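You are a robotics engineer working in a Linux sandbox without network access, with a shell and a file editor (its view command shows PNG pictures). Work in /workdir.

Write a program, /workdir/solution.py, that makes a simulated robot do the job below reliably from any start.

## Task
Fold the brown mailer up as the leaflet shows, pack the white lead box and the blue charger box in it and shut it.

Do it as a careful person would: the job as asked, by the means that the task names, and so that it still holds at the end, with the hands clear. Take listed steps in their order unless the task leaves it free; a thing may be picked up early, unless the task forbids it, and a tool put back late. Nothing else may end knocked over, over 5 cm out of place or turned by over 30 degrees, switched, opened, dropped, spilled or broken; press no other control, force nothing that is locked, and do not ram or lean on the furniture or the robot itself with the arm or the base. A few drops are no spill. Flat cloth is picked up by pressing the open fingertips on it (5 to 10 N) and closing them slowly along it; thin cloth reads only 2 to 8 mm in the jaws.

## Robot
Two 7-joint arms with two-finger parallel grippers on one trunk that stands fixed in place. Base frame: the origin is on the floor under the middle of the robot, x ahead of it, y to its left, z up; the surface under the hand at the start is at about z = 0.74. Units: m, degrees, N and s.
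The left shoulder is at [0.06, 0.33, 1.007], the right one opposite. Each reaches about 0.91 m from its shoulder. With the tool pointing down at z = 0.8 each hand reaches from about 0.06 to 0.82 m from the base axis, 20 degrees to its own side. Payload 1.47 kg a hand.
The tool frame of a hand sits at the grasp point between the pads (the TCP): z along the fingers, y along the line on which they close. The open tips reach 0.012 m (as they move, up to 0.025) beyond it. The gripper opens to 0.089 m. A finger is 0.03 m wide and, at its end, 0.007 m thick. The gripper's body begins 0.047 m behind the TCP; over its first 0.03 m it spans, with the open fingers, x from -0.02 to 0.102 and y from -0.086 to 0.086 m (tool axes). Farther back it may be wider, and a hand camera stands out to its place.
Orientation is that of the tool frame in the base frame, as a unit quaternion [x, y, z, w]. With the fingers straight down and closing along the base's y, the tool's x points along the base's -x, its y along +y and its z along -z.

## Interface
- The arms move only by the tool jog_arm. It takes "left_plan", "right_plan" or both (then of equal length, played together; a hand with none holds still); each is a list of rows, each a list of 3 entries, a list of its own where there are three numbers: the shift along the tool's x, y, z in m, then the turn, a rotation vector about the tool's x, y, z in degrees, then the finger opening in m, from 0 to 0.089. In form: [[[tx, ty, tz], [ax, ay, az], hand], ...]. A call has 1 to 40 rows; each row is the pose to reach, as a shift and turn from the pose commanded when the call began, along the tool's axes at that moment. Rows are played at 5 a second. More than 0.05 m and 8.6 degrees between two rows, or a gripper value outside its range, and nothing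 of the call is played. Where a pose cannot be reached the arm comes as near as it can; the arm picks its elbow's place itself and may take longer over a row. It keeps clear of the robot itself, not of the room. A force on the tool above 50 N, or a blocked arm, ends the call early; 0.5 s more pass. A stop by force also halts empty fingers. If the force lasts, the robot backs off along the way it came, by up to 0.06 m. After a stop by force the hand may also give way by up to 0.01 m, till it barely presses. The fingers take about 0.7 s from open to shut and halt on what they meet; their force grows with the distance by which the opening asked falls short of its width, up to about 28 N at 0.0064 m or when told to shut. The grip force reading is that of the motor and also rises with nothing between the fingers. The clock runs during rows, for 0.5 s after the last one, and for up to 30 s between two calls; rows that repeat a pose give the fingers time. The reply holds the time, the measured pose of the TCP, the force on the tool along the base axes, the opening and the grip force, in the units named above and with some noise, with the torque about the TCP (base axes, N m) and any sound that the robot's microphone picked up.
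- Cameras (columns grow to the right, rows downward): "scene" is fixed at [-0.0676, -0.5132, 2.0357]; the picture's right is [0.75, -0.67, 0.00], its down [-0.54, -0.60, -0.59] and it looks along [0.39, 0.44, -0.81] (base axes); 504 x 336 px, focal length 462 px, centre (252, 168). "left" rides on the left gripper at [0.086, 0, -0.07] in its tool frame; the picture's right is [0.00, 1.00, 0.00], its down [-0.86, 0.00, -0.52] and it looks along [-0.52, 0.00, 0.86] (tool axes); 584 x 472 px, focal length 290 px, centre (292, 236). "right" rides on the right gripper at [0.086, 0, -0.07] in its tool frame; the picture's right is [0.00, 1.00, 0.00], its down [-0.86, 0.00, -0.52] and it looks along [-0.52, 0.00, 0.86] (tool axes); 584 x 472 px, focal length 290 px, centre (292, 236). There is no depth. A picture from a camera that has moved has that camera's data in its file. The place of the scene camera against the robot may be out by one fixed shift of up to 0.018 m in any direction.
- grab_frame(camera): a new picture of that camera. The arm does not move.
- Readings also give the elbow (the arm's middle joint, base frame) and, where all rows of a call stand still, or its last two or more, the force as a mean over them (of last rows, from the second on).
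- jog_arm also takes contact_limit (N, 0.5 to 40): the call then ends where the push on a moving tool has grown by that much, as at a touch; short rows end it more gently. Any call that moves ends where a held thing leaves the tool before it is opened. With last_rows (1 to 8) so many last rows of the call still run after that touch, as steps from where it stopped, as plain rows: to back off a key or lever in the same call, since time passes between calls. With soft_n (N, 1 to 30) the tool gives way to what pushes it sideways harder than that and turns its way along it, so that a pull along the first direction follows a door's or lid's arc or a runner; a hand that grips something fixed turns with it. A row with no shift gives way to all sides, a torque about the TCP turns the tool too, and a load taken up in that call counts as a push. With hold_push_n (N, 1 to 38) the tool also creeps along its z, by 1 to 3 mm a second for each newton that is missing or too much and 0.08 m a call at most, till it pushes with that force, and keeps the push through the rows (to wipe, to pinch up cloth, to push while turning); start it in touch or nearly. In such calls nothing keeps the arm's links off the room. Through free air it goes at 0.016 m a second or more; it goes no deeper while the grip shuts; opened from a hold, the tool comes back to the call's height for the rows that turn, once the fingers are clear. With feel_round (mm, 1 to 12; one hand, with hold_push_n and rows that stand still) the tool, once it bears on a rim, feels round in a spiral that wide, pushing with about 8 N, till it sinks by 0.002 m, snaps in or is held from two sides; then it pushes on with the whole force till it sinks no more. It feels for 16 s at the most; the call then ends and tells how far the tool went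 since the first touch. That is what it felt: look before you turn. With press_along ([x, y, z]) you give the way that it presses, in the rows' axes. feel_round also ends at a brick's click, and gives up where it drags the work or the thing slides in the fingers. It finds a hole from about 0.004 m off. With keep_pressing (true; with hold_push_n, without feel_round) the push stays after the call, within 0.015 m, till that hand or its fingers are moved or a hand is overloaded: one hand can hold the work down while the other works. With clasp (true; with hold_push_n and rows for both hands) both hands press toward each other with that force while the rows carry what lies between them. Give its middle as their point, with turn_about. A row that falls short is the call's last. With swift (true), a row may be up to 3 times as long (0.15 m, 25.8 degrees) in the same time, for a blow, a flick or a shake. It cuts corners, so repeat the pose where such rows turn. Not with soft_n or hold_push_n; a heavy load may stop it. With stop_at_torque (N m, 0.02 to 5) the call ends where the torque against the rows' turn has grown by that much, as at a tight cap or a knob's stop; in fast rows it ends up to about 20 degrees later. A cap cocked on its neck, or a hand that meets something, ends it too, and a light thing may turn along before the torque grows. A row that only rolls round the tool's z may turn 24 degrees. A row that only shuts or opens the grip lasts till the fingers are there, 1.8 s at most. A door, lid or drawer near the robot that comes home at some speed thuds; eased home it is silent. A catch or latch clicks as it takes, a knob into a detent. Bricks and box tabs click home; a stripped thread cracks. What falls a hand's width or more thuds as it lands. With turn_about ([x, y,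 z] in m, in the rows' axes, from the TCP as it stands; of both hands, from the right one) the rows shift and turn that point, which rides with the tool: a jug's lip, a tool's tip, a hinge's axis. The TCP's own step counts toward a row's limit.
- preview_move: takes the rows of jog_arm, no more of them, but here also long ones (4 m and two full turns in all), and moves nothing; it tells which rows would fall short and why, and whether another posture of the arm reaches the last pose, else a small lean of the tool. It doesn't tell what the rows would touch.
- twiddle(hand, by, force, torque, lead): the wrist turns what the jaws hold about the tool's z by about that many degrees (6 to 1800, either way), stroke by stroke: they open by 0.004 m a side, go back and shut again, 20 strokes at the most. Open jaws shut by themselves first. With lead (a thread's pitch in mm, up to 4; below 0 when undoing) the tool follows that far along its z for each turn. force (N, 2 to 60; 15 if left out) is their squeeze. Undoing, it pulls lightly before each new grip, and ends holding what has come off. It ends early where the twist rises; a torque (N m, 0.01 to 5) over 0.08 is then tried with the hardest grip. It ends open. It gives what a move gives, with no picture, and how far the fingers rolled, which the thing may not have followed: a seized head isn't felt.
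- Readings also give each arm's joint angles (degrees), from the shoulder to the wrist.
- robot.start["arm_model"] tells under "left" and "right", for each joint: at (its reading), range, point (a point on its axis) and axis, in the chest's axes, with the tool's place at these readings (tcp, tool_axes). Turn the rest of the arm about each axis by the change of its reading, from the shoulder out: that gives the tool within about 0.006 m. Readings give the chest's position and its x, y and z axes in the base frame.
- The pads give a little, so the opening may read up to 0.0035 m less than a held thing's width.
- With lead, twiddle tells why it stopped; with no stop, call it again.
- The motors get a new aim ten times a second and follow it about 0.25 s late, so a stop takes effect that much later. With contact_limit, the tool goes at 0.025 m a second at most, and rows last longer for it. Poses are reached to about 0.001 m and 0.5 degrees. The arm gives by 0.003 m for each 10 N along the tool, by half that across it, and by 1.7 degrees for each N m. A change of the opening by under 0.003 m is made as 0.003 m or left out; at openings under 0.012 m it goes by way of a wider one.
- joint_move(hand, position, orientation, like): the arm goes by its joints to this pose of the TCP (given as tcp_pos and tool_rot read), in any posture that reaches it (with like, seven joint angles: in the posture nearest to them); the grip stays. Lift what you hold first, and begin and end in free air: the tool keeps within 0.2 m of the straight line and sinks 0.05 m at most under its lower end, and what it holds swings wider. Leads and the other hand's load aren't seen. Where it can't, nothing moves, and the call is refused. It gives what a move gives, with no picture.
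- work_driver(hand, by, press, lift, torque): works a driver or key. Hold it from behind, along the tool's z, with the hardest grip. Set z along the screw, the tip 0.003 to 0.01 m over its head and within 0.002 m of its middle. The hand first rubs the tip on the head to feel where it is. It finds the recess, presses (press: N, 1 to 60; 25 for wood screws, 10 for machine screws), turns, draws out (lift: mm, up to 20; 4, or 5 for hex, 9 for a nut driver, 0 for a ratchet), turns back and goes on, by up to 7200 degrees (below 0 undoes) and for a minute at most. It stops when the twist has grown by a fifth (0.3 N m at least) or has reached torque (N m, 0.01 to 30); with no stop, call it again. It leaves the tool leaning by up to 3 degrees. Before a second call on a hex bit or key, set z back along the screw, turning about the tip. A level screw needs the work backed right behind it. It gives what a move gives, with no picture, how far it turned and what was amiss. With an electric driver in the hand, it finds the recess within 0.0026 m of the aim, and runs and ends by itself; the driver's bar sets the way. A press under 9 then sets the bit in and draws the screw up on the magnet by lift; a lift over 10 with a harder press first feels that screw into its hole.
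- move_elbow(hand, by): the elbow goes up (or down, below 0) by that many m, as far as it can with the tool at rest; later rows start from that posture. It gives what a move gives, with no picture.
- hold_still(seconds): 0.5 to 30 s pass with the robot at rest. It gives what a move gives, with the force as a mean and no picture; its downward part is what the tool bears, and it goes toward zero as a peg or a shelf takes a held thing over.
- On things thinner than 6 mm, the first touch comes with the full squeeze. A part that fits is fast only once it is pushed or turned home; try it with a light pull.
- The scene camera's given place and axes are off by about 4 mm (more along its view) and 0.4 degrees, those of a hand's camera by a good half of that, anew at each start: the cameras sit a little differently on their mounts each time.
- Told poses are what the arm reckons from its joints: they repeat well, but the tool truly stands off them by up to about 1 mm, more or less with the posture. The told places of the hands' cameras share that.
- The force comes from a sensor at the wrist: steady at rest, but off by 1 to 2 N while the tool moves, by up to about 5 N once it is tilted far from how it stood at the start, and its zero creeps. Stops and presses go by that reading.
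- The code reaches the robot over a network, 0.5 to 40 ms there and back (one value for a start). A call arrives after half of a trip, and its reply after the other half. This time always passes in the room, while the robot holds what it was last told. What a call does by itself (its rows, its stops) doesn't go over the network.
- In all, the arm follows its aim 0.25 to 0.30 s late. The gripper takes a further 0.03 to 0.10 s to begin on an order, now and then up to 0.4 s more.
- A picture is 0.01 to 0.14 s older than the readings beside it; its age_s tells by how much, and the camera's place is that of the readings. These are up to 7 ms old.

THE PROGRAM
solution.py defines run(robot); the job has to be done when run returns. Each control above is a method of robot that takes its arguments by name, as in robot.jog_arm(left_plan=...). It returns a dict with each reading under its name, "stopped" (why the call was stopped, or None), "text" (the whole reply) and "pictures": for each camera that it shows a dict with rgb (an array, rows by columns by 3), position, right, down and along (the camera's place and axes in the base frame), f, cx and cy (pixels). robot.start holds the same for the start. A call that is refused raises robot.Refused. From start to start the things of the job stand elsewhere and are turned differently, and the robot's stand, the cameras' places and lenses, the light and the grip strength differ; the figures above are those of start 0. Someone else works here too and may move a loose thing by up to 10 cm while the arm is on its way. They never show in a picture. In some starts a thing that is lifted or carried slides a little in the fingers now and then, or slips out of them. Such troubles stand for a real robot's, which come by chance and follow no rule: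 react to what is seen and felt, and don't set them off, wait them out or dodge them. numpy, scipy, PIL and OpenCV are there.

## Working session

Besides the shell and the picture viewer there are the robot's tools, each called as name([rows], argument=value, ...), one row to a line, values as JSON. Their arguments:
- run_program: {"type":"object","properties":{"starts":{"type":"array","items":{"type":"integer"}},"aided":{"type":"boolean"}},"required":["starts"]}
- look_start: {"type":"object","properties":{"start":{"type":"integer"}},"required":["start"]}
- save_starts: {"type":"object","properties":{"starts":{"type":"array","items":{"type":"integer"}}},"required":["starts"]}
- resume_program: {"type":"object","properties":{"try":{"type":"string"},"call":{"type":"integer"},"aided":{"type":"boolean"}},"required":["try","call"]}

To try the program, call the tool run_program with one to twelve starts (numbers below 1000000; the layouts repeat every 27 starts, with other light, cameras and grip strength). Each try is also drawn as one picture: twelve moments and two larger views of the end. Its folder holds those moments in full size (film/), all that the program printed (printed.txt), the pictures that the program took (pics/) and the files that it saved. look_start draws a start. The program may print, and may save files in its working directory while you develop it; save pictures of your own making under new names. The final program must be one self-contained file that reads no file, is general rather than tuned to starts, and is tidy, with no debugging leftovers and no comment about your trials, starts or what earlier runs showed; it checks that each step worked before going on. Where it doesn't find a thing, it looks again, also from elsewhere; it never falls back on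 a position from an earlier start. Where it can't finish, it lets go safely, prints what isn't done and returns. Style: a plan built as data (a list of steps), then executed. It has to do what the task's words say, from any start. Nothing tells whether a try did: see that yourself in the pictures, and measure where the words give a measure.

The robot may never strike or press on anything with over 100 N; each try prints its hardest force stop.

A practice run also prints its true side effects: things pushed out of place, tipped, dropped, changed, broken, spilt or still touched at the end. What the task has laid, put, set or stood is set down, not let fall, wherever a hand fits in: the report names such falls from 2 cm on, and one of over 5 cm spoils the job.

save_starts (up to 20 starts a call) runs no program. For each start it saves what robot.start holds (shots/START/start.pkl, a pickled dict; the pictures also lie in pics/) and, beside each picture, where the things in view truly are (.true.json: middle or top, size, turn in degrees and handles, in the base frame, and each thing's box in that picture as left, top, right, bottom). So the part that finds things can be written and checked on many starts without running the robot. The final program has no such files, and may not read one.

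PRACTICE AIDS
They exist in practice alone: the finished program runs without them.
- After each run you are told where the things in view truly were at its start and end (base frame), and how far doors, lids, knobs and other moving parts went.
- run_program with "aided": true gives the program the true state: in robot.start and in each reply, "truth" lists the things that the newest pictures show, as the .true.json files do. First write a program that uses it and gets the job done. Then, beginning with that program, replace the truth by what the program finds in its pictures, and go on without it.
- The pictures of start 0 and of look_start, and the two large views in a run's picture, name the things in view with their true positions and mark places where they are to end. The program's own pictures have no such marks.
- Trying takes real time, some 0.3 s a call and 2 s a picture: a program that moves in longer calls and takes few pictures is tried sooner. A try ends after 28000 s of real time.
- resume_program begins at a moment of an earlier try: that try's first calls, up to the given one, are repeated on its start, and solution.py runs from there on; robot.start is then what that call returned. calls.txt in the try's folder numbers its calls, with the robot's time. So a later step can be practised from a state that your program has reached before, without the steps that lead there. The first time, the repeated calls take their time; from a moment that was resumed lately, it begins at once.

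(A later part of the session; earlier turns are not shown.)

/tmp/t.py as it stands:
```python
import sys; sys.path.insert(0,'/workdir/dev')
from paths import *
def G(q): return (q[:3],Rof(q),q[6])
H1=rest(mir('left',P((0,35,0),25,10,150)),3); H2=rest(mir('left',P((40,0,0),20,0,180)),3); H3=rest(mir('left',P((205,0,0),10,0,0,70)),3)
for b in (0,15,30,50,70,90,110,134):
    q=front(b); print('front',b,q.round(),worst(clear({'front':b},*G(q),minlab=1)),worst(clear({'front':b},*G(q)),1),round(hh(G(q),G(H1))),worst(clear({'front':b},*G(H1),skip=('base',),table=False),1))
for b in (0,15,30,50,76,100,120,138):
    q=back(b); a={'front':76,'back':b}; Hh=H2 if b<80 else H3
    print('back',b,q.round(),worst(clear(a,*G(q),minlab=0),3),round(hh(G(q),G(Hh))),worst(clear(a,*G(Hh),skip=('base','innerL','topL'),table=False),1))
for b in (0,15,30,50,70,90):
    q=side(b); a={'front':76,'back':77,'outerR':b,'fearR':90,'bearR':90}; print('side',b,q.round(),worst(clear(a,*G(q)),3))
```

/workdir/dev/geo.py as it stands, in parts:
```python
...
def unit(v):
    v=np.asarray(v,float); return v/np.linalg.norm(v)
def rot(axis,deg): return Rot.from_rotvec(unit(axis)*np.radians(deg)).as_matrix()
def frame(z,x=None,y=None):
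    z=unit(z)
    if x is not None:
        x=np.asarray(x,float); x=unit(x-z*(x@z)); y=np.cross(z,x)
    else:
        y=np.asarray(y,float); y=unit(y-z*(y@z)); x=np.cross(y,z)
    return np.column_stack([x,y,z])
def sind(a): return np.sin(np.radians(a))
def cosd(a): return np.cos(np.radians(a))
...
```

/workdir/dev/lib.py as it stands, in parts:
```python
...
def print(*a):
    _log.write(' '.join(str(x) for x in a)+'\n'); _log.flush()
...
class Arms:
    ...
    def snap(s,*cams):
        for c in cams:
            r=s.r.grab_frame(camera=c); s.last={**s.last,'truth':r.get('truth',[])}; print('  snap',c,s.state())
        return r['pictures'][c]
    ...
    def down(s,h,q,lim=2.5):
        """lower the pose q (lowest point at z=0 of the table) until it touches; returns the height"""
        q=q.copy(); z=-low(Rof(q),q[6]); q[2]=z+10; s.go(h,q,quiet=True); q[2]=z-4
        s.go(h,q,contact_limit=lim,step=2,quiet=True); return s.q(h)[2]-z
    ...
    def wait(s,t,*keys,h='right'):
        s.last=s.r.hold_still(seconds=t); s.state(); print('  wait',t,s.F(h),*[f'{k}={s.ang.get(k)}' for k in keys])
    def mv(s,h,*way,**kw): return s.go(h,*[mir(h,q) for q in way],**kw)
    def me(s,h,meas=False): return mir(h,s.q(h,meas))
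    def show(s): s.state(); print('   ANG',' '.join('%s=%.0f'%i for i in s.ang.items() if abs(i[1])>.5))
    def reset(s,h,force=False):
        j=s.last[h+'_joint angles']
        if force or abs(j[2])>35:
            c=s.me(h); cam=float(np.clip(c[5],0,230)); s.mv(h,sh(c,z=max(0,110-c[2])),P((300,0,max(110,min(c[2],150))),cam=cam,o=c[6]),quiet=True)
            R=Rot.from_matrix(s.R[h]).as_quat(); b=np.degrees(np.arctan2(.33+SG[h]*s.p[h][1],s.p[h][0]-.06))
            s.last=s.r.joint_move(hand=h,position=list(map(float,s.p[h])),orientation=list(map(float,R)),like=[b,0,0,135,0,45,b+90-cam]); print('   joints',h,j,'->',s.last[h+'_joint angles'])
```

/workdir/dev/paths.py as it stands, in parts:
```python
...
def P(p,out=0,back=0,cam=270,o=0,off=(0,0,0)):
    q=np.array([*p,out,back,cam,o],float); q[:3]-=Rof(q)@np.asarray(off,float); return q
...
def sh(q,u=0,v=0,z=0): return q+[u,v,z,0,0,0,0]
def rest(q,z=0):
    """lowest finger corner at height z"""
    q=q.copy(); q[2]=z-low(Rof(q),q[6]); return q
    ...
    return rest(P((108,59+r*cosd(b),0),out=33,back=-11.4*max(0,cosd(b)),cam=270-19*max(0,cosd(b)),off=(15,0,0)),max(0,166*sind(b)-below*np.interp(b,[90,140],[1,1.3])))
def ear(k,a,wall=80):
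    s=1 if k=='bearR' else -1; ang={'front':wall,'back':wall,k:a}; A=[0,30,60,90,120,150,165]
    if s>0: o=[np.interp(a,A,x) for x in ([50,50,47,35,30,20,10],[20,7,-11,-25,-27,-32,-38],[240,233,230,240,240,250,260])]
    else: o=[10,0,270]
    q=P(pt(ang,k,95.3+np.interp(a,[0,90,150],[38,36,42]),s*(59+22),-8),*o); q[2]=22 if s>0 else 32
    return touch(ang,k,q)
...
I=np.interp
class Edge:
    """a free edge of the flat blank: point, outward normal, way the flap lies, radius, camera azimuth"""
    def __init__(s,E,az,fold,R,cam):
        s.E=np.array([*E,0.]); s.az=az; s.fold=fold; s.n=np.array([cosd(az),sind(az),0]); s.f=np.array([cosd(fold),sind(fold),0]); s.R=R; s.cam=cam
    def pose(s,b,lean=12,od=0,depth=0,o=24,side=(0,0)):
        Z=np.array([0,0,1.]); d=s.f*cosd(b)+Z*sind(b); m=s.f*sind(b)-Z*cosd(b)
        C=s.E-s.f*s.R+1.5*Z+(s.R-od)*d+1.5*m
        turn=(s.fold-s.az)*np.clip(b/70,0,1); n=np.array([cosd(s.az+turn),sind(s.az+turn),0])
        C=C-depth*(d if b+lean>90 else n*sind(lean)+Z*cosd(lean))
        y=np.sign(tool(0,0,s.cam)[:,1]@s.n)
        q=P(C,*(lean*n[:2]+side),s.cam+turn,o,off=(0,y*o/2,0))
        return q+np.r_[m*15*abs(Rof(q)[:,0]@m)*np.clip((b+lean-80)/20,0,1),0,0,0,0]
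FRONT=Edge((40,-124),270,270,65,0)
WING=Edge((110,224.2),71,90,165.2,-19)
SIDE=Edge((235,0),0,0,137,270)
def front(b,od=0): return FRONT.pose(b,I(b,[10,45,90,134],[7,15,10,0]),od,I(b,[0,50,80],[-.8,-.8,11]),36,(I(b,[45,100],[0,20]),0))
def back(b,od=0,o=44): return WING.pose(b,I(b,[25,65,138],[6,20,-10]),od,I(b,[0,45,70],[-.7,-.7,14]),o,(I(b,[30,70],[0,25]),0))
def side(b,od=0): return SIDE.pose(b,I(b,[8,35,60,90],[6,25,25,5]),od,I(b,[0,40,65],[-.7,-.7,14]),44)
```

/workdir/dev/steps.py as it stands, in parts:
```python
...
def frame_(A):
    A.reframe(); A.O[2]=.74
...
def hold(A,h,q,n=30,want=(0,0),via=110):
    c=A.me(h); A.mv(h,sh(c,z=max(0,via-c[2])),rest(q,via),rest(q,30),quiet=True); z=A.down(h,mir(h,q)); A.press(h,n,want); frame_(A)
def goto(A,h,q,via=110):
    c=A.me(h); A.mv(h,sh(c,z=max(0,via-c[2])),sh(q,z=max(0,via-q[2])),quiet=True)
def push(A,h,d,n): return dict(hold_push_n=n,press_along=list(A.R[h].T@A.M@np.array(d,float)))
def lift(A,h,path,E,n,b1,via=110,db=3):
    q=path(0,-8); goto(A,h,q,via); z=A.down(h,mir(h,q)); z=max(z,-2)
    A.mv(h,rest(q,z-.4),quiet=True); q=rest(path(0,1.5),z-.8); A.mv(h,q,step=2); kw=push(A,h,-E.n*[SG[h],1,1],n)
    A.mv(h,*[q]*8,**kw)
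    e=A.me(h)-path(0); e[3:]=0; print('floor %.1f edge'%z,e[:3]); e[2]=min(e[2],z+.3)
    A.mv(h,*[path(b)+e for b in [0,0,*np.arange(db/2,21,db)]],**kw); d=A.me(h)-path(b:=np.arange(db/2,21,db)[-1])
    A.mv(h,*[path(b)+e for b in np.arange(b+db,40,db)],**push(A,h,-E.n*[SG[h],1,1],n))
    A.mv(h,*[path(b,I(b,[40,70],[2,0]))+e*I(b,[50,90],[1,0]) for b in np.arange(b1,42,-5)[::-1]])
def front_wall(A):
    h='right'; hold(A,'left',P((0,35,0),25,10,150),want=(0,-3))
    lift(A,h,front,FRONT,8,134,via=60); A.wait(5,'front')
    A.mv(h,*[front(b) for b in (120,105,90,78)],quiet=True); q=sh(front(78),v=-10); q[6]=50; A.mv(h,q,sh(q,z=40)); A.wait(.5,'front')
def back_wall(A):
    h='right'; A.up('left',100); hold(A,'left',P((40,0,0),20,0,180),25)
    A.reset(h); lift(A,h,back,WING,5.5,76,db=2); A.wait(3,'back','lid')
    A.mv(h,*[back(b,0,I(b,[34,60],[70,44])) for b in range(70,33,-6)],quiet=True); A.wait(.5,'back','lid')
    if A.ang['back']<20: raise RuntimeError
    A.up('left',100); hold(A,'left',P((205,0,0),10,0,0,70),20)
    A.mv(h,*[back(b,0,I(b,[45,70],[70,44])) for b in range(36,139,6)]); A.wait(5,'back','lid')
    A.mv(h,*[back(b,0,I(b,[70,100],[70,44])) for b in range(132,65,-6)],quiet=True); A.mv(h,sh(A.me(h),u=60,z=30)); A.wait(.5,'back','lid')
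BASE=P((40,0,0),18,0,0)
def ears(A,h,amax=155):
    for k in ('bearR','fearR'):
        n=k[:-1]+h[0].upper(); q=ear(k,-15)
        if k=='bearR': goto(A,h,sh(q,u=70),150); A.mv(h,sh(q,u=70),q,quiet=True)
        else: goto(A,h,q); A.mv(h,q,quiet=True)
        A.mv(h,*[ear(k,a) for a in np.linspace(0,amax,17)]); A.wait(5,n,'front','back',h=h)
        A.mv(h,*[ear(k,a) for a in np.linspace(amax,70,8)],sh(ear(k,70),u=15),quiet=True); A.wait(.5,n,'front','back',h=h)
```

```bash
cd /workdir/dev; python3 - <<'E'
s=open('paths.py').read()
i=s.index("class Edge:"); j=s.index("FRONT=Edge")
s=s[:i]+'''def fromR(p,R,cam,o):
    up=-R[:,2]; lean=np.degrees(np.arccos(np.clip(up[2],-1,1))); az=np.arctan2(up[1],up[0])
    x=rot([-np.sin(az),np.cos(az),0],-lean)@R[:,0]; c=np.degrees(np.arctan2(x[1],x[0]))
    return np.array([*p,lean*np.cos(az),lean*np.sin(az),c+360*round((cam-c)/360),o])
class Edge:
    """a free edge of the flat blank: point, outward normal, way the flap lies, radius, camera azimuth"""
    def __init__(s,E,az,fold,R,cam):
        s.E=np.array([*E,0.]); s.az=az; s.fold=fold; s.n=np.array([cosd(az),sind(az),0]); s.f=np.array([cosd(fold),sind(fold),0]); s.R=R; s.cam=cam
    def pose(s,b,lean=12,od=0,depth=0,o=24,side=0):
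        Z=np.array([0,0,1.]); d=s.f*cosd(b)+Z*sind(b); m=s.f*sind(b)-Z*cosd(b)
        C=s.E-s.f*s.R+1.5*Z+(s.R-od)*d+1.5*m
        x=rot(np.cross(s.f,Z),b)@[cosd(s.cam),sind(s.cam),0]; up=s.n*sind(lean)+Z*cosd(lean)
        up=unit(up-x*(up@x)); R=frame(-up,x=x); y=np.sign(R[:,1]@s.n)
        C=C-depth*(d if b+lean>90 else up); R=rot(s.f,side)@R
        C=C+m*15*abs(R[:,0]@m)*np.clip((b+lean-80)/20,0,1)
        return fromR(C-R[:,1]*y*o/2,R,s.cam,o)
'''+s[j:]
s=s.replace("(I(b,[45,100],[0,20]),0))","-I(b,[45,100],[0,20]))").replace(",o,(I(b,[30,70],[0,25]),0))",",o,I(b,[50,80],[0,4]))")
open('paths.py','w').write(s)
E
python3 /tmp/t.py | head -16 | cut -c1-170
```

```text
front 0 [  40. -106.    3.    0.   -7.    0.   36.] [('front', 9.8), ('table', 11.2)] [('front', -0.8)] 62 [('back', 13.4)]
front 15 [  40. -104.   20.    0.   -8.   -0.   36.] [('front', 9.9), ('table', 27.8)] [('front', -0.7)] 63 [('back', 13.4)]
front 30 [ 40. -99.  37.   0. -12.  -0.  36.] [('front', 10.2), ('fearR', 41.0)] [('front', -0.5)] 69 [('back', 13.4)]
front 50 [ 40. -85.  56.   2. -14.  -0.  36.] [('front', 10.3), ('fearR', 40.9)] [('front', -0.2)] 67 [('back', 13.4)]
front 70 [ 41. -64.  59.   9. -12.  -1.  36.] [('front', 1.6), ('fearR', 37.5)] [('front', -0.2)] 51 [('back', 13.4)]
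front 90 [ 41. -43.  58.  16. -10.  -1.  36.] [('front', 2.1), ('fearR', 34.6)] [('front', -0.0)] 36 [('back', 13.4)]
front 110 [ 41. -26.  55.  20.  -6.  -1.  36.] [('front', 4.9), ('fearR', 34.1)] [('front', 0.0)] 30 [('back', 13.4)]
front 134 [40. -7. 44. 20. -0. -0. 36.] [('front', 7.8), ('fearR', 35.9)] [('front', 0.0)] 29 [('back', 13.4)]
back 0 [103. 204.   3.   2.   6. -19.  44.] [('wingR', -0.7), ('table', 0.1), ('lid', 2.3)] 148 [('front', 21.4)]
back 15 [103. 198.  46.   6.   4. -18.  44.] [('wingR', -0.6), ('lid', 6.4), ('tuck', 13.7)] 138 [('front', 21.4)]
back 30 [104. 182.  86.  11.   5. -16.  44.] [('wingR', -0.5), ('lid', 6.5), ('tuck', 13.7)] 127 [('front', 21.4)]
back 50 [106. 145. 131.  17.  12. -11.  44.] [('wingR', -0.2), ('lid', 6.1), ('tuck', 13.7)] 123 [('front', 21.4)]
back 76 [110.  76. 153.  23.  14.  -2.  44.] [('wingR', -0.1), ('lid', 6.8), ('tuck', 19.3)] 83 [('front', 21.4)]
back 100 [112.  13. 153.  22.   7.   5.  44.] [('wingR', 0.0), ('lid', 6.9), ('tuck', 20.3)] 266 [('outerL', 26.1)]
back 120 [113. -37. 132.  21.   0.   9.  44.] [('wingR', 0.0), ('lid', 7.0), ('tuck', 21.6)] 262 [('wingL', 19.1)]
back 138 [114. -73. 101.  18.  -6.  13.  44.] [('wingR', -0.0), ('lid', 7.1), ('tuck', 23.0)] 263 [('outerL', 26.1)]
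```

resume_program(try="034_start0", call=31, aided=true)

```text
start 0: the program crashed; ended at 99 s after 19 calls; force stops 0; side effects: mailer is still touched; picture: runs/036_start0/film.png
truly, at the start (base frame, m): brown mailer middle [0.494, 0.072, 0.741], turned -79.0 degrees; white lead box middle [0.563, 0.469, 0.749], turned 119.0 degrees; brown mailer inside top [0.498, 0.073, 0.743], turned -79.0 degrees; blue charger box middle [0.595, -0.254, 0.751], turned 138.0 degrees; brown mailer left inner wall middle [0.455, 0.27, 0.741], turned to 0.0 degrees (shut 90.0, open 0.0); brown mailer left wall top middle [0.461, 0.236, 0.741], turned to 0.0 degrees (shut 90.0, open 0.0); brown mailer left outer wall middle [0.468, 0.2, 0.741], turned to -0.0 degrees (shut 90.0, open 0.0); brown mailer left back ear middle [0.559, 0.208, 0.741], turned to 0.0 degrees (shut 90.0, open 0.0); brown mailer left front ear middle [0.382, 0.173, 0.741], turned to -0.0 degrees (shut 90.0, open 0.0); brown mailer left lid wing middle [0.651, 0.216, 0.741], turned to 0.0 degrees (shut 90.0, open 0.0); brown mailer back wall middle [0.584, 0.09, 0.741], turned to -0.0 degrees (shut 90.0, open 0.0); brown mailer front wall middle [0.404, 0.054, 0.741], turned to 0.0 degrees (shut 90.0, open 0.0); brown mailer lid middle [0.672, 0.107, 0.741], turned to -0.0 degrees (shut 90.0, open 0.0); brown mailer tuck flap middle [0.756, 0.124, 0.741], turned to -0.0 degrees (shut 90.0, open 0.0); brown mailer right back ear middle [0.606, -0.03, 0.741], turned to 0.0 degrees (shut 90.0, open 0.0); brown mailer right outer wall middle [0.519, -0.057, 0.741], turned to -0.0 degrees (shut 90.0, open 0.0)
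truly, at the end (base frame, m): brown mailer middle [0.433, 0.003, 0.741], turned -89.0 degrees; white lead box middle [0.563, 0.469, 0.749], turned 119.0 degrees; brown mailer inside top [0.437, 0.003, 0.743], turned -89.0 degrees; blue charger box middle [0.595, -0.254, 0.751], turned 138.0 degrees; brown mailer front wall middle [0.366, 0.002, 0.773], turned to 75.9 degrees (shut 90.0, open 0.0); brown mailer left outer wall middle [0.431, 0.134, 0.742], turned to 0.0 degrees (shut 90.0, open 0.0); brown mailer left front ear middle [0.364, 0.123, 0.772], turned to 0.0 degrees (shut 90.0, open 0.0); brown mailer back wall middle [0.524, 0.004, 0.742], turned to 0.5 degrees (shut 90.0, open 0.0); brown mailer right lid wing middle [0.616, -0.106, 0.742], turned to 1.3 degrees (shut 90.0, open 0.0); brown mailer left back ear middle [0.521, 0.125, 0.742], turned to 0.0 degrees (shut 90.0, open 0.0); brown mailer left wall top middle [0.43, 0.17, 0.742], turned to 0.1 degrees (shut 90.0, open 0.0); brown mailer right back ear middle [0.525, -0.117, 0.742], turned to -0.0 degrees (shut 90.0, open 0.0); brown mailer left inner wall middle [0.43, 0.205, 0.742], turned to 0.0 degrees (shut 90.0, open 0.0); brown mailer lid middle [0.614, 0.005, 0.742], turned to -0.8 degrees (shut 90.0, open 0.0); brown mailer right outer wall middle [0.435, -0.128, 0.742], turned to 0.0 degrees (shut 90.0, open 0.0); brown mailer right front ear middle [0.368, -0.119, 0.772], turned to 0.0 degrees (shut 90.0, open 0.0)
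truly, parts that move: brown mailer left inner wall turns from 90 (shut) to 0 (open) degrees: 0 at the start, 0 to 0 on the way, 0 at the end; brown mailer left wall top turns from 90 (shut) to 0 (open) degrees: 0 at the start, 0 to 0.1 on the way, 0.1 at the end; brown mailer left outer wall turns from 90 (shut) to 0 (open) degrees: -0 at the start, -0 to -0 on the way, 0 at the end; brown mailer left back ear turns from 90 (shut) to 0 (open) degrees: 0 at the start, 0 to 0 on the way, 0 at the end; brown mailer left front ear turns from 90 (shut) to 0 (open) degrees: -0 at the start, -0 to -0 on the way, 0 at the end; brown mailer left lid wing turns from 90 (shut) to 0 (open) degrees: 0 at the start, 0 to 0 on the way, -0 at the end; brown mailer back wall turns from 90 (shut) to 0 (open) degrees: -0 at the start, -0 to 0.5 on the way, 0.5 at the end; brown mailer front wall turns from 90 (shut) to 0 (open) degrees: 0 at the start, 0 to 76 on the way, 75.9 at the end
Traceback (most recent call last):
  File "/workdir/dev/ex.py", line 5, in run
    back_wall(A)
    ~~~~~~~~~^^^
  File "/workdir/dev/steps.py", line 38, in back_wall
    if A.ang['back']<20: raise RuntimeError
                         ^^^^^^^^^^^^^^^^^^
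RuntimeError
```

```bash
cd /workdir; dev/L | cut -c1-220
```

```text
/workdir/runs/036_start0/
  snap scene front=76 MOVED [ -2. 433.] 1 tilt0
frame [0.433, 0.002, 0.742] -89.0
t73  l[-39.9   0.1   7.9] e[ 4.5  5.4 -0.7] F[ 1.6 -2.7 25.6] o0 j[15, 17, 19, -91]   
t74  l[-39.8   0.1   7.9] e[-0.8  1.5 -0. ] F[-0.4 -1.  25.2] o0 j[16, 17, 19, -91]   
frame [0.434, 0.002, 0.741] -89.0
t83  r[103.2 202.7   2.8] e[0.3 0.7 0.8] F[0.6 1.4 2.3] o45 j[16, 48, 6, 129] |l F[ 1.  0. 24.]   
t85  r[103.1 201.1   3. ] e[ 0.2 -0.9  1. ] F[0.5 5.4 0.8] o45 j[16, 47, 6, 129] |l F[ 1.  0. 25.]   
floor -0.1 edge [ 0.2 -2.4  0. ]
t88  r[102.3 190.1  54.9] e[-1.5 -2.3 -2. ] F[ 0.2 -0.3  0. ] o44 j[12, 38, 10, 124] |l F[-1. -1. 26.]   
t90  r[ 98.6 143.3 111. ] e[ -7.  -21.6   1.9] F[ 0.4 -0.1  0.5] o44 j[7, 27, 14, 116] |l F[-1. -1. 25.]   
t93  r[111.4  74.9 153.1] e[ 0.9 -0.1 -0.3] F[ 0.2 -0.2  0.6] o44 j[-2, 17, 18, 96] |l F[-1. -1. 26.]   
  wait 3 [ 0.2 -0.3  0.5] back=0.5 lid=-0.8
  wait 0.5 [ 0.2 -0.   0.4] back=0.5 lid=-0.8
```

```bash
cd /workdir/dev; python3 - <<'E'
s=open('steps.py').read()
i=s.index("def lift(A,"); j=s.index("def front_wall")
s=s[:i]+'''def lift(A,h,path,E,n,b1,via=110,db=3):
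    q=path(0,-8); goto(A,h,q,via); z=A.down(h,mir(h,q)); z=max(z,-2)
    A.mv(h,rest(q,z-.8),quiet=True); q=rest(path(0,2.5),z-1.6); A.mv(h,q,step=2); kw=push(A,h,-E.n*[SG[h],1,1],n)
    A.mv(h,*[q]*8,**kw)
    e=A.me(h)-path(0); e[3:]=0; print('floor %.1f edge'%z,e[:3])
    b=0
    for b2 in (6,12,18,24,39):
        d=A.me(h)-path(b); d[3:]=0; B=np.linspace(b,b2,int((b2-b)/db+.5)+1)[1:]; b=b2
        A.mv(h,*[path(x)+d for x in B],**push(A,h,-E.n*[SG[h],1,1],n))
    A.mv(h,*[path(b,I(b,[40,70],[2,0]))+e*I(b,[50,90],[1,0]) for b in np.arange(b1,42,-5)[::-1]])
'''+s[j:]
s=s.replace("WING,5.5,76,db=2","WING,8.5,76,db=1")
open('steps.py','w').write(s)
E
```

```text
(no output)
```

resume_program(try="034_start0", call=31, aided=true)

```text
start 0: the program ran to its end; ended at 182 s after 51 calls; force stops 1, the hardest at 50 N; side effects: mailer is still touched; picture: runs/037_start0/film.png
truly, at the start (base frame, m): brown mailer middle [0.494, 0.072, 0.741], turned -79.0 degrees; white lead box middle [0.563, 0.469, 0.749], turned 119.0 degrees; brown mailer inside top [0.498, 0.073, 0.743], turned -79.0 degrees; blue charger box middle [0.595, -0.254, 0.751], turned 138.0 degrees; brown mailer left inner wall middle [0.455, 0.27, 0.741], turned to 0.0 degrees (shut 90.0, open 0.0); brown mailer left wall top middle [0.461, 0.236, 0.741], turned to 0.0 degrees (shut 90.0, open 0.0); brown mailer left outer wall middle [0.468, 0.2, 0.741], turned to -0.0 degrees (shut 90.0, open 0.0); brown mailer left back ear middle [0.559, 0.208, 0.741], turned to 0.0 degrees (shut 90.0, open 0.0); brown mailer left front ear middle [0.382, 0.173, 0.741], turned to -0.0 degrees (shut 90.0, open 0.0); brown mailer left lid wing middle [0.651, 0.216, 0.741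], turned to 0.0 degrees (shut 90.0, open 0.0); brown mailer back wall middle [0.584, 0.09, 0.741], turned to -0.0 degrees (shut 90.0, open 0.0); brown mailer front wall middle [0.404, 0.054, 0.741], turned to 0.0 degrees (shut 90.0, open 0.0); brown mailer lid middle [0.672, 0.107, 0.741], turned to -0.0 degrees (shut 90.0, open 0.0); brown mailer tuck flap middle [0.756, 0.124, 0.741], turned to -0.0 degrees (shut 90.0, open 0.0); brown mailer right back ear middle [0.606, -0.03, 0.741], turned to 0.0 degrees (shut 90.0, open 0.0); brown mailer right outer wall middle [0.519, -0.057, 0.741], turned to -0.0 degrees (shut 90.0, open 0.0)
truly, at the end (base frame, m): brown mailer middle [0.458, 0.031, 0.741], turned -70.0 degrees; white lead box middle [0.563, 0.469, 0.749], turned 119.0 degrees; brown mailer inside top [0.461, 0.032, 0.743], turned -70.0 degrees; blue charger box middle [0.595, -0.254, 0.751], turned 138.0 degrees; brown mailer right front ear middle [0.437, -0.106, 0.772], turned to 1.4 degrees (shut 90.0, open 0.0); brown mailer front wall middle [0.395, 0.008, 0.773], turned to 76.0 degrees (shut 90.0, open 0.0); brown mailer left front ear middle [0.354, 0.122, 0.772], turned to 0.0 degrees (shut 90.0, open 0.0); brown mailer left outer wall middle [0.413, 0.154, 0.742], turned to 0.0 degrees (shut 90.0, open 0.0); brown mailer back wall middle [0.54, 0.06, 0.757], turned to 27.6 degrees (shut 90.0, open 0.0); brown mailer right outer wall middle [0.502, -0.093, 0.742], turned to 0.0 degrees (shut 90.0, open 0.0); brown mailer right wall top middle [0.514, -0.126, 0.742], turned to 0.1 degrees (shut 90.0, open 0.0); brown mailer left wall top middle [0.401, 0.188, 0.742], turned to -0.0 degrees (shut 90.0, open 0.0); brown mailer right inner wall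 middle [0.526, -0.16, 0.742], turned to -0.0 degrees (shut 90.0, open 0.0); brown mailer left inner wall middle [0.389, 0.221, 0.742], turned to 0.0 degrees (shut 90.0, open 0.0); brown mailer right back ear middle [0.58, -0.054, 0.756], turned to -0.6 degrees (shut 90.0, open 0.0); brown mailer lid middle [0.613, 0.087, 0.802], turned to 4.0 degrees (shut 90.0, open 0.0)
truly, parts that move: brown mailer left inner wall turns from 90 (shut) to 0 (open) degrees: 0 at the start, 0 to 0 on the way, 0 at the end; brown mailer left wall top turns from 90 (shut) to 0 (open) degrees: 0 at the start, 0 to 0.1 on the way, -0 at the end; brown mailer left outer wall turns from 90 (shut) to 0 (open) degrees: -0 at the start, -0 to -0 on the way, 0 at the end; brown mailer left back ear turns from 90 (shut) to 0 (open) degrees: 0 at the start, 0 to 0 on the way, 0 at the end; brown mailer left front ear turns from 90 (shut) to 0 (open) degrees: -0 at the start, -0 to -0 on the way, 0 at the end; brown mailer left lid wing turns from 90 (shut) to 0 (open) degrees: 0 at the start, 0 to 0 on the way, 0 at the end; brown mailer back wall turns from 90 (shut) to 0 (open) degrees: -0 at the start, -0 to 67.4 on the way, 27.6 at the end; brown mailer front wall turns from 90 (shut) to 0 (open) degrees: 0 at the start, 0 to 83.4 on the way, 76 at the end
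```

```bash
cd /workdir; dev/L | cut -c1-220
```

```text
/workdir/runs/037_start0/
  snap scene front=76 MOVED [ -2. 433.] 1 tilt0
frame [0.433, 0.002, 0.742] -89.0
t73  l[-40.    0.1   8. ] e[ 4.1  5.3 -0.6] F[ 2.6 -1.1 24.7] o0 j[15, 17, 20, -92]   
frame [0.433, 0.002, 0.741] -89.0
t82  r[102.2 203.    2.7] e[-0.7  1.9  1.4] F[0.3 4.6 2.4] o45 j[16, 47, 6, 129] |l F[ 2. -1. 25.]   
t84  r[103.5 199.8   2.4] e[ 0.6 -1.2  1.1] F[1.8 7.6 1.2] o46 j[16, 46, 6, 130] |l F[ 1. -3. 26.]    MOVED [-1. -1.] -1 tilt0
floor 0.0 edge [ 0.6 -3.7 -0.6]
t86  r[104.5 197.1  19.1] e[ 0.9 -1.9 -0.6] F[3.3 6.2 0.4] o46 j[15, 44, 7, 128] |l F[-1. -3. 26.]   back=4 lid=3 MOVED [-2. -2.] -1 tilt0
t87  r[104.6 193.9  36.4] e[-0.1 -0.6  0.2] F[3.2 7.  0.9] o46 j[13, 41, 8, 126] |l F[-1. -3. 25.]   wingR=2 back=7 lid=7 MOVED [-2. -2.] -1 tilt0
t89  r[104.7 189.   52.8] e[-0.1 -0.5 -0.3] F[3.2 6.2 0.8] o46 j[12, 38, 9, 124] |l F[-1. -3. 25.]   back=11 lid=10 MOVED [-2. -2.] -1 tilt0
t91  r[104.9 182.2  69.6] e[-0.2 -0.7  0.6] F[3.3 6.1 0.8] o46 j[11, 35, 10, 123] |l F[-1. -3. 25.]   wingR=4 back=15 lid=14 MOVED [-2. -2.] -1 tilt0
t94  r[106.1 158.9 108.7] e[-0.4 -1.   0.3] F[2.9 5.1 2.7] o46 j[6, 30, 13, 115] |l F[-1. -3. 25.]   back=30 MOVED [-2. -2.] -1 tilt0
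t96  r[108.1  71.6 153.2] e[-2.5 -3.   0.1] F[-0.1  1.1  0.2] o45 j[-2, 16, 18, 96] |l F[-1. -3. 25.]   wingR=2 back=67 MOVED [-2. -2.] -1 tilt0
  wait 3 [0.  1.  0.2] back=67.4 lid=14.1
  wait 0.5 [ 0.3 -0.3  0.6] back=28.6 lid=4.6
t117  l[-204.9    0.3    4.5] e[ 1.7  5.  -1.5] F[ 2.5 -0.3 19.8] o72 j[1, 9, 15, 88]    MOVED [-2. -2.] -1 tilt0
frame [0.431, 0.004, 0.742] -90.0
t121  r[113.9 -73.6 100.5] e[-0.6 -0.5 -0.3] F[ 0.4 -0.2  0.7] o44 j[9, -20, 25, 76] |l F[ 3. -0. 20.]   
  wait 5 [ 0.4 -0.4  0.4] back=28.6 lid=4.6
t131  r[165.   90.9 183.1] e[-0.8 -0.   0.9] F[ 0.2 -0.3  0.7] o71 j[-3, 17, 13, 97] |l F[ 2. -1. 20.]   
  wait 0.5 [ 0.2 -0.2  0.5] back=28.6 lid=4.6
t134  l[-202.4   -1.5   52.2] e[ -1.3  -5.3 -60.4] F[ 0.1 -0.1  0.1] o70 j[0, 0, 15, 90] touch ['stopped in row 6 (left hand): the held thing left the tool; the commanded pose is now the measured one'] 
t142  l[-39.9   0.7   7.2] e[ 4.9  6.4 -0.8] F[ 3.2 -2.6 30.9] o0 j[10, 17, 24, 96]   
t144  l[-39.8   0.6   7.2] e[-1.7  1.4 -0. ] F[-0.1 -0.1 30. ] o0 j[11, 17, 24, 97]   
frame [0.432, 0.003, 0.741] -90.0
  snap scene 
t154  r[142.1  92.8  21.1] e[79.5 58.8 -1.7] F[ 1.2 -1.4  1.3] o0 j[-35, 47, 42, -166] |l F[-1. -1.  3.] touch ['stopped in row 3 (left hand): the force on the tool passed its limit at 50 N (the readings are from after t
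  wait 5 [ 0.5 -0.7  1.1] bearR=-0.3 front=75.7 back=27.9
  wait 0.5 [ 0.5 -0.9  0.9] bearR=-0.6 front=75.6 back=27.8
t173  r[ 64.6 -29.9  33.3] e[0.4 0.7 0. ] F[ 0.7 -0.7  0.5] o0 j[-36, 23, 68, -126] |l F[-1.  0.  3.]   front=83 MOVED [-28.  25.] 19 tilt0
  wait 5 [ 0.4 -0.7  0.4] fearR=1.4 front=83.4 back=27.6
  wait 0.5 [0.2 0.1 0.6] fearR=1.4 front=76.0 back=27.6
```

```bash
cd /workdir/dev; python3 - <<'E'
s=open('paths.py').read()
s=s.replace("def back(b,od=0,o=44): return WING.pose(b,I(b,[25,65,138],[6,20,-10]),od,I(b,[0,45,70],[-.7,-.7,14]),o,","def back(b,od=0,o=44,deep=0): return WING.pose(b,I(b,[20,60,138],[6,22,-10]),od,deep or I(b,[0,45,70],[-.7,-.7,14]),o,")
open('paths.py','w').write(s)
s=open('steps.py').read()
i=s.index("def back_wall"); j=s.index("BASE=P(")
s=s[:i]+'''def back_wall(A):
    h='right'; A.up('left',100); hold(A,'left',P((40,-5,0),20,0,180),25)
    A.reset(h); lift(A,h,back,WING,7.5,86,db=1); A.wait(4,'back','lid')
    A.mv(h,*[back(b,0,I(b,[34,60],[70,44]),14) for b in range(80,25,-6)],quiet=True); A.wait(.5,'back','lid')
    if A.ang['back']<20: raise RuntimeError
    A.up('left',100); hold(A,'left',P((205,0,0),10,0,0,70),20)
    A.mv(h,*[back(b,0,I(b,[45,70],[70,44]),14) for b in range(30,143,4)]); A.wait(5,'back','lid')
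    A.mv(h,*[back(b,0,I(b,[70,100],[70,44])) for b in range(136,65,-6)],quiet=True); A.mv(h,sh(A.me(h),u=60,z=30)); A.wait(.5,'back','lid')
    if A.ang['back']<60: raise RuntimeError
'''+s[j:]
open('steps.py','w').write(s)
E
cat > ex.py <<'E'
from steps import *
def run(robot):
    A=Arms(robot); A.snap('scene')
    frame_(A)
    back_wall(A)
    A.up('left',100); hold(A,'left',BASE); A.snap('scene')
    ears(A,'right')
E
```

```text
(no output)
```

resume_program(try="034_start0", call=31, aided=true)

```text
start 0: the program crashed; ended at 138 s after 32 calls; force stops 0; side effects: mailer left inner is still touched; picture: runs/038_start0/film.png
truly, at the start (base frame, m): brown mailer middle [0.494, 0.072, 0.741], turned -79.0 degrees; white lead box middle [0.563, 0.469, 0.749], turned 119.0 degrees; brown mailer inside top [0.498, 0.073, 0.743], turned -79.0 degrees; blue charger box middle [0.595, -0.254, 0.751], turned 138.0 degrees; brown mailer left inner wall middle [0.455, 0.27, 0.741], turned to 0.0 degrees (shut 90.0, open 0.0); brown mailer left wall top middle [0.461, 0.236, 0.741], turned to 0.0 degrees (shut 90.0, open 0.0); brown mailer left outer wall middle [0.468, 0.2, 0.741], turned to -0.0 degrees (shut 90.0, open 0.0); brown mailer left back ear middle [0.559, 0.208, 0.741], turned to 0.0 degrees (shut 90.0, open 0.0); brown mailer left front ear middle [0.382, 0.173, 0.741], turned to -0.0 degrees (shut 90.0, open 0.0); brown mailer left lid wing middle [0.651, 0.216, 0.741], turned to 0.0 degrees (shut 90.0, open 0.0); brown mailer back wall middle [0.584, 0.09, 0.741], turned to -0.0 degrees (shut 90.0, open 0.0); brown mailer front wall middle [0.404, 0.054, 0.741], turned to 0.0 degrees (shut 90.0, open 0.0);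 brown mailer lid middle [0.672, 0.107, 0.741], turned to -0.0 degrees (shut 90.0, open 0.0); brown mailer tuck flap middle [0.756, 0.124, 0.741], turned to -0.0 degrees (shut 90.0, open 0.0); brown mailer right back ear middle [0.606, -0.03, 0.741], turned to 0.0 degrees (shut 90.0, open 0.0); brown mailer right outer wall middle [0.519, -0.057, 0.741], turned to -0.0 degrees (shut 90.0, open 0.0)
truly, at the end (base frame, m): brown mailer middle [0.432, 0.003, 0.742], turned -90.0 degrees; white lead box middle [0.563, 0.469, 0.749], turned 119.0 degrees; brown mailer inside top [0.436, 0.003, 0.743], turned -90.0 degrees; blue charger box middle [0.595, -0.254, 0.751], turned 138.0 degrees; brown mailer left inner wall middle [0.431, 0.205, 0.741], turned to 0.1 degrees (shut 90.0, open 0.0); brown mailer left wall top middle [0.431, 0.17, 0.741], turned to -0.1 degrees (shut 90.0, open 0.0); brown mailer left outer wall middle [0.431, 0.134, 0.742], turned to 0.0 degrees (shut 90.0, open 0.0); brown mailer right lid wing middle [0.518, -0.108, 0.861], turned to 1.5 degrees (shut 90.0, open 0.0); brown mailer left front ear middle [0.364, 0.124, 0.772], turned to 0.0 degrees (shut 90.0, open 0.0); brown mailer left back ear middle [0.498, 0.124, 0.772], turned to -0.8 degrees (shut 90.0, open 0.0); brown mailer left lid wing middle [0.518, 0.114, 0.861], turned to 0.0 degrees (shut 90.0, open 0.0); brown mailer tuck flap middle [0.534, 0.003, 0.945], turned to 0.0 degrees (shut 90.0, open 0.0); brown mailer right back ear middle [0.5, -0.118, 0.772], turned to -0.8 degrees (shut 90.0, open 0.0); brown mailer lid middle [0.518, 0.003, 0.861], turned to 4.1 degrees (shut 90.0, open 0.0); brown mailer right wall top middle [0.432, -0.164, 0.742], turned to 0.1 degrees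 (shut 90.0, open 0.0); brown mailer front wall middle [0.365, 0.002, 0.773], turned to 75.9 degrees (shut 90.0, open 0.0)
truly, parts that move: brown mailer left inner wall turns from 90 (shut) to 0 (open) degrees: 0 at the start, 0 to 0.1 on the way, 0.1 at the end; brown mailer left wall top turns from 90 (shut) to 0 (open) degrees: 0 at the start, -0.1 to 0.1 on the way, -0.1 at the end; brown mailer left outer wall turns from 90 (shut) to 0 (open) degrees: -0 at the start, -0 to -0 on the way, 0 at the end; brown mailer left back ear turns from 90 (shut) to 0 (open) degrees: 0 at the start, -0.8 to 0 on the way, -0.8 at the end; brown mailer left front ear turns from 90 (shut) to 0 (open) degrees: -0 at the start, -0 to -0 on the way, 0 at the end; brown mailer left lid wing turns from 90 (shut) to 0 (open) degrees: 0 at the start, 0 to 0 on the way, 0 at the end; brown mailer back wall turns from 90 (shut) to 0 (open) degrees: -0 at the start, -0 to 79 on the way, 75.1 at the end; brown mailer front wall turns from 90 (shut) to 0 (open) degrees: 0 at the start, 0 to 76 on the way, 75.9 at the end
Traceback (most recent call last):
  File "/workdir/dev/ex.py", line 5, in run
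    back_wall(A)
    ~~~~~~~~~^^^
  File "/workdir/dev/steps.py", line 44, in back_wall
    if A.ang['back']<60: raise RuntimeError
                         ^^^^^^^^^^^^^^^^^^
RuntimeError
```

```bash
cd /workdir; dev/L | cut -c1-220 | tail -n +12
```

```text
t91  r[105.8 184.   69. ] e[-0.2 -0.2 -0.6] F[2.3 5.5 1. ] o46 j[10, 36, 10, 122] |l F[-0. -3. 26.]   back=15 lid=13 MOVED [-1. -1.] -1 tilt0
t95  r[107.3 161.4 108.7] e[-0.3 -0.4  0.6] F[2.6 4.5 1.9] o45 j[6, 32, 13, 115] |l F[-0. -3. 26.]   back=30 MOVED [-1. -1.] -1 tilt0
t97  r[109.5  46.8 156.9] e[-1.7 -2.4  0.8] F[-0.1  1.1  0.1] o44 j[-2, 9, 19, 91] |l F[-0. -2. 26.]   back=79 MOVED [-1. -1.] -1 tilt0
  wait 4 [0.  0.7 0.4] back=79.0 lid=11.2
  wait 0.5 [ 0.2 -0.3  0.5] back=36.4 lid=3.4
t120  l[-205.3   -0.8    4.4] e[ 1.5  4.4 -1.5] F[ 3.2 -2.3 19.7] o72 j[0, 9, 16, 90]    MOVED [-1. -1.] -1 tilt0
t121  l[-205.2   -1.3    4.3] e[-1.6  0.8 -0.1] F[-0.1 -1.1 20.5] o72 j[0, 9, 16, 90]    MOVED [-1. -1.] -1 tilt0
frame [0.432, 0.003, 0.742] -90.0
t127  r[114.9 -79.5  92.9] e[0.1 0.4 0.1] F[0.1 0.7 1.4] o44 j[9, -19, 26, 76] |l F[ 0. -1. 20.]   wingR=5 lid=10
  wait 5 [-0.1 -0.1  1.5] back=36.4 lid=10.2
t137  r[165.4  80.1 183.4] e[-0.3 -0.3  0.3] F[ 0.5 -0.1  0.6] o70 j[-4, 14, 14, 95] |l F[-1. -1. 20.]   wingR=2 lid=4
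  wait 0.5 [ 0.2 -0.2  0.6] back=36.4 lid=4.1
```

```bash
cd /workdir/dev; sed -i "s/    if A.ang\['back'\]<60: raise RuntimeError//" steps.py; sed -i 's/ang={.front.:wall,.back.:wall,k:a}/ang={"front":wall,"back":wall,k:a}/; s/def ear(k,a,wall=80)/def ear(k,a,wall=78)/' paths.py
cat > ex.py <<'E'
from steps import *
def run(robot):
    A=Arms(robot); A.snap('scene')
    frame_(A); A.pre={'left':np.array([-3,-5,8.])}
    A.up('left',100); hold(A,'left',BASE); A.snap('scene')
    ears(A,'right'); A.show()
E
tail -2 ../runs/038_start0/calls.txt
```

```text
62 137.3 s jog_arm
63 138.4 s hold_still
```

resume_program(try="038_start0", call=63, aided=true)

```text
start 0: the program ran to its end; ended at 189 s after 19 calls; force stops 0; side effects: mailer is still touched; picture: runs/039_start0/film.png
truly, at the start (base frame, m): brown mailer middle [0.494, 0.072, 0.741], turned -79.0 degrees; white lead box middle [0.563, 0.469, 0.749], turned 119.0 degrees; brown mailer inside top [0.498, 0.073, 0.743], turned -79.0 degrees; blue charger box middle [0.595, -0.254, 0.751], turned 138.0 degrees; brown mailer left inner wall middle [0.455, 0.27, 0.741], turned to 0.0 degrees (shut 90.0, open 0.0); brown mailer left wall top middle [0.461, 0.236, 0.741], turned to 0.0 degrees (shut 90.0, open 0.0); brown mailer left outer wall middle [0.468, 0.2, 0.741], turned to -0.0 degrees (shut 90.0, open 0.0); brown mailer left back ear middle [0.559, 0.208, 0.741], turned to 0.0 degrees (shut 90.0, open 0.0); brown mailer left front ear middle [0.382, 0.173, 0.741], turned to -0.0 degrees (shut 90.0, open 0.0); brown mailer left lid wing middle [0.651, 0.216, 0.741], turned to 0.0 degrees (shut 90.0, open 0.0); brown mailer back wall middle [0.584, 0.09, 0.741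], turned to -0.0 degrees (shut 90.0, open 0.0); brown mailer front wall middle [0.404, 0.054, 0.741], turned to 0.0 degrees (shut 90.0, open 0.0); brown mailer lid middle [0.672, 0.107, 0.741], turned to -0.0 degrees (shut 90.0, open 0.0); brown mailer tuck flap middle [0.756, 0.124, 0.741], turned to -0.0 degrees (shut 90.0, open 0.0); brown mailer right back ear middle [0.606, -0.03, 0.741], turned to 0.0 degrees (shut 90.0, open 0.0); brown mailer right outer wall middle [0.519, -0.057, 0.741], turned to -0.0 degrees (shut 90.0, open 0.0)
truly, at the end (base frame, m): brown mailer middle [0.431, 0.005, 0.741], turned -90.0 degrees; white lead box middle [0.563, 0.469, 0.749], turned 119.0 degrees; brown mailer inside top [0.435, 0.005, 0.743], turned -90.0 degrees; blue charger box middle [0.595, -0.254, 0.751], turned 138.0 degrees; brown mailer right front ear middle [0.386, -0.093, 0.78], turned to 85.9 degrees (shut 90.0, open 0.0); brown mailer right outer wall middle [0.433, -0.126, 0.741], turned to -0.0 degrees (shut 90.0, open 0.0); brown mailer right wall top middle [0.433, -0.162, 0.742], turned to 0.1 degrees (shut 90.0, open 0.0); brown mailer front wall middle [0.361, 0.004, 0.772], turned to 68.7 degrees (shut 90.0, open 0.0); brown mailer back wall middle [0.505, 0.005, 0.771], turned to 64.3 degrees (shut 90.0, open 0.0); brown mailer right inner wall middle [0.433, -0.198, 0.742], turned to -0.0 degrees (shut 90.0, open 0.0); brown mailer left outer wall middle [0.43, 0.136, 0.742], turned to 0.0 degrees (shut 90.0, open 0.0); brown mailer right back ear middle [0.481, -0.092, 0.781], turned to 84.5 degrees (shut 90.0, open 0.0); brown mailer left back ear middle [0.503, 0.126, 0.769], turned to -0.7 degrees (shut 90.0, open 0.0); brown mailer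 left wall top middle [0.43, 0.171, 0.742], turned to -0.0 degrees (shut 90.0, open 0.0); brown mailer lid middle [0.54, 0.006, 0.853], turned to 3.8 degrees (shut 90.0, open 0.0); brown mailer left lid wing middle [0.539, 0.117, 0.854], turned to 0.0 degrees (shut 90.0, open 0.0)
truly, parts that move: brown mailer left inner wall turns from 90 (shut) to 0 (open) degrees: 0 at the start, 0 to 0.1 on the way, 0 at the end; brown mailer left wall top turns from 90 (shut) to 0 (open) degrees: 0 at the start, -0.1 to 0.1 on the way, -0 at the end; brown mailer left outer wall turns from 90 (shut) to 0 (open) degrees: -0 at the start, -0 to -0 on the way, 0 at the end; brown mailer left back ear turns from 90 (shut) to 0 (open) degrees: 0 at the start, -0.8 to 0 on the way, -0.7 at the end; brown mailer left front ear turns from 90 (shut) to 0 (open) degrees: -0 at the start, -0 to -0 on the way, 0 at the end; brown mailer left lid wing turns from 90 (shut) to 0 (open) degrees: 0 at the start, 0 to 0 on the way, 0 at the end; brown mailer back wall turns from 90 (shut) to 0 (open) degrees: -0 at the start, -0 to 79 on the way, 64.3 at the end; brown mailer front wall turns from 90 (shut) to 0 (open) degrees: 0 at the start, 0 to 76 on the way, 68.7 at the end
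```

```bash
cd /workdir; dev/L | cut -c1-220
```

```text
/workdir/runs/039_start0/
  snap scene lid=4 front=76 MOVED [ -3. 432.] 0 tilt0
frame [0.432, 0.003, 0.742] -90.0
t148  l[-40.6   0.3   7.5] e[ 4.8  6.5 -0.4] F[ 1.5 -1.6 30.2] o0 j[9, 17, 25, 97]   back=74 MOVED [-1. -1.] 1 tilt0
frame [0.431, 0.004, 0.741] -89.0
  snap scene 
t162  r[62.9 35.  23.3] e[0.3 0.1 0.5] F[ 1.2 -1.2  0.1] o0 j[9, 26, 36, -166] |l F[ 2. -1. 30.]   bearR=145 back=65
  wait 5 [ 0.7 -1.2  0.8] bearR=145.6 front=75.8 back=64.6
  wait 0.5 [ 0.3 -0.7  0.9] bearR=84.5 front=75.8 back=64.3
t180  r[ 64.5 -31.5  33.5] e[ 0.3  0.2 -0.1] F[0.9 0.3 0.3] o0 j[-34, 20, 66, -132] |l F[ 1. -2. 30.]   fearR=148 front=70
  wait 5 [0.5 0.2 1.1] fearR=147.9 front=69.6 back=64.3
  wait 0.5 [ 0.1 -0.1  0.2] fearR=85.9 front=68.7 back=64.3
   ANG wingR=2 bearL=-1 bearR=84 lid=4 front=69 back=64 fearR=86
```

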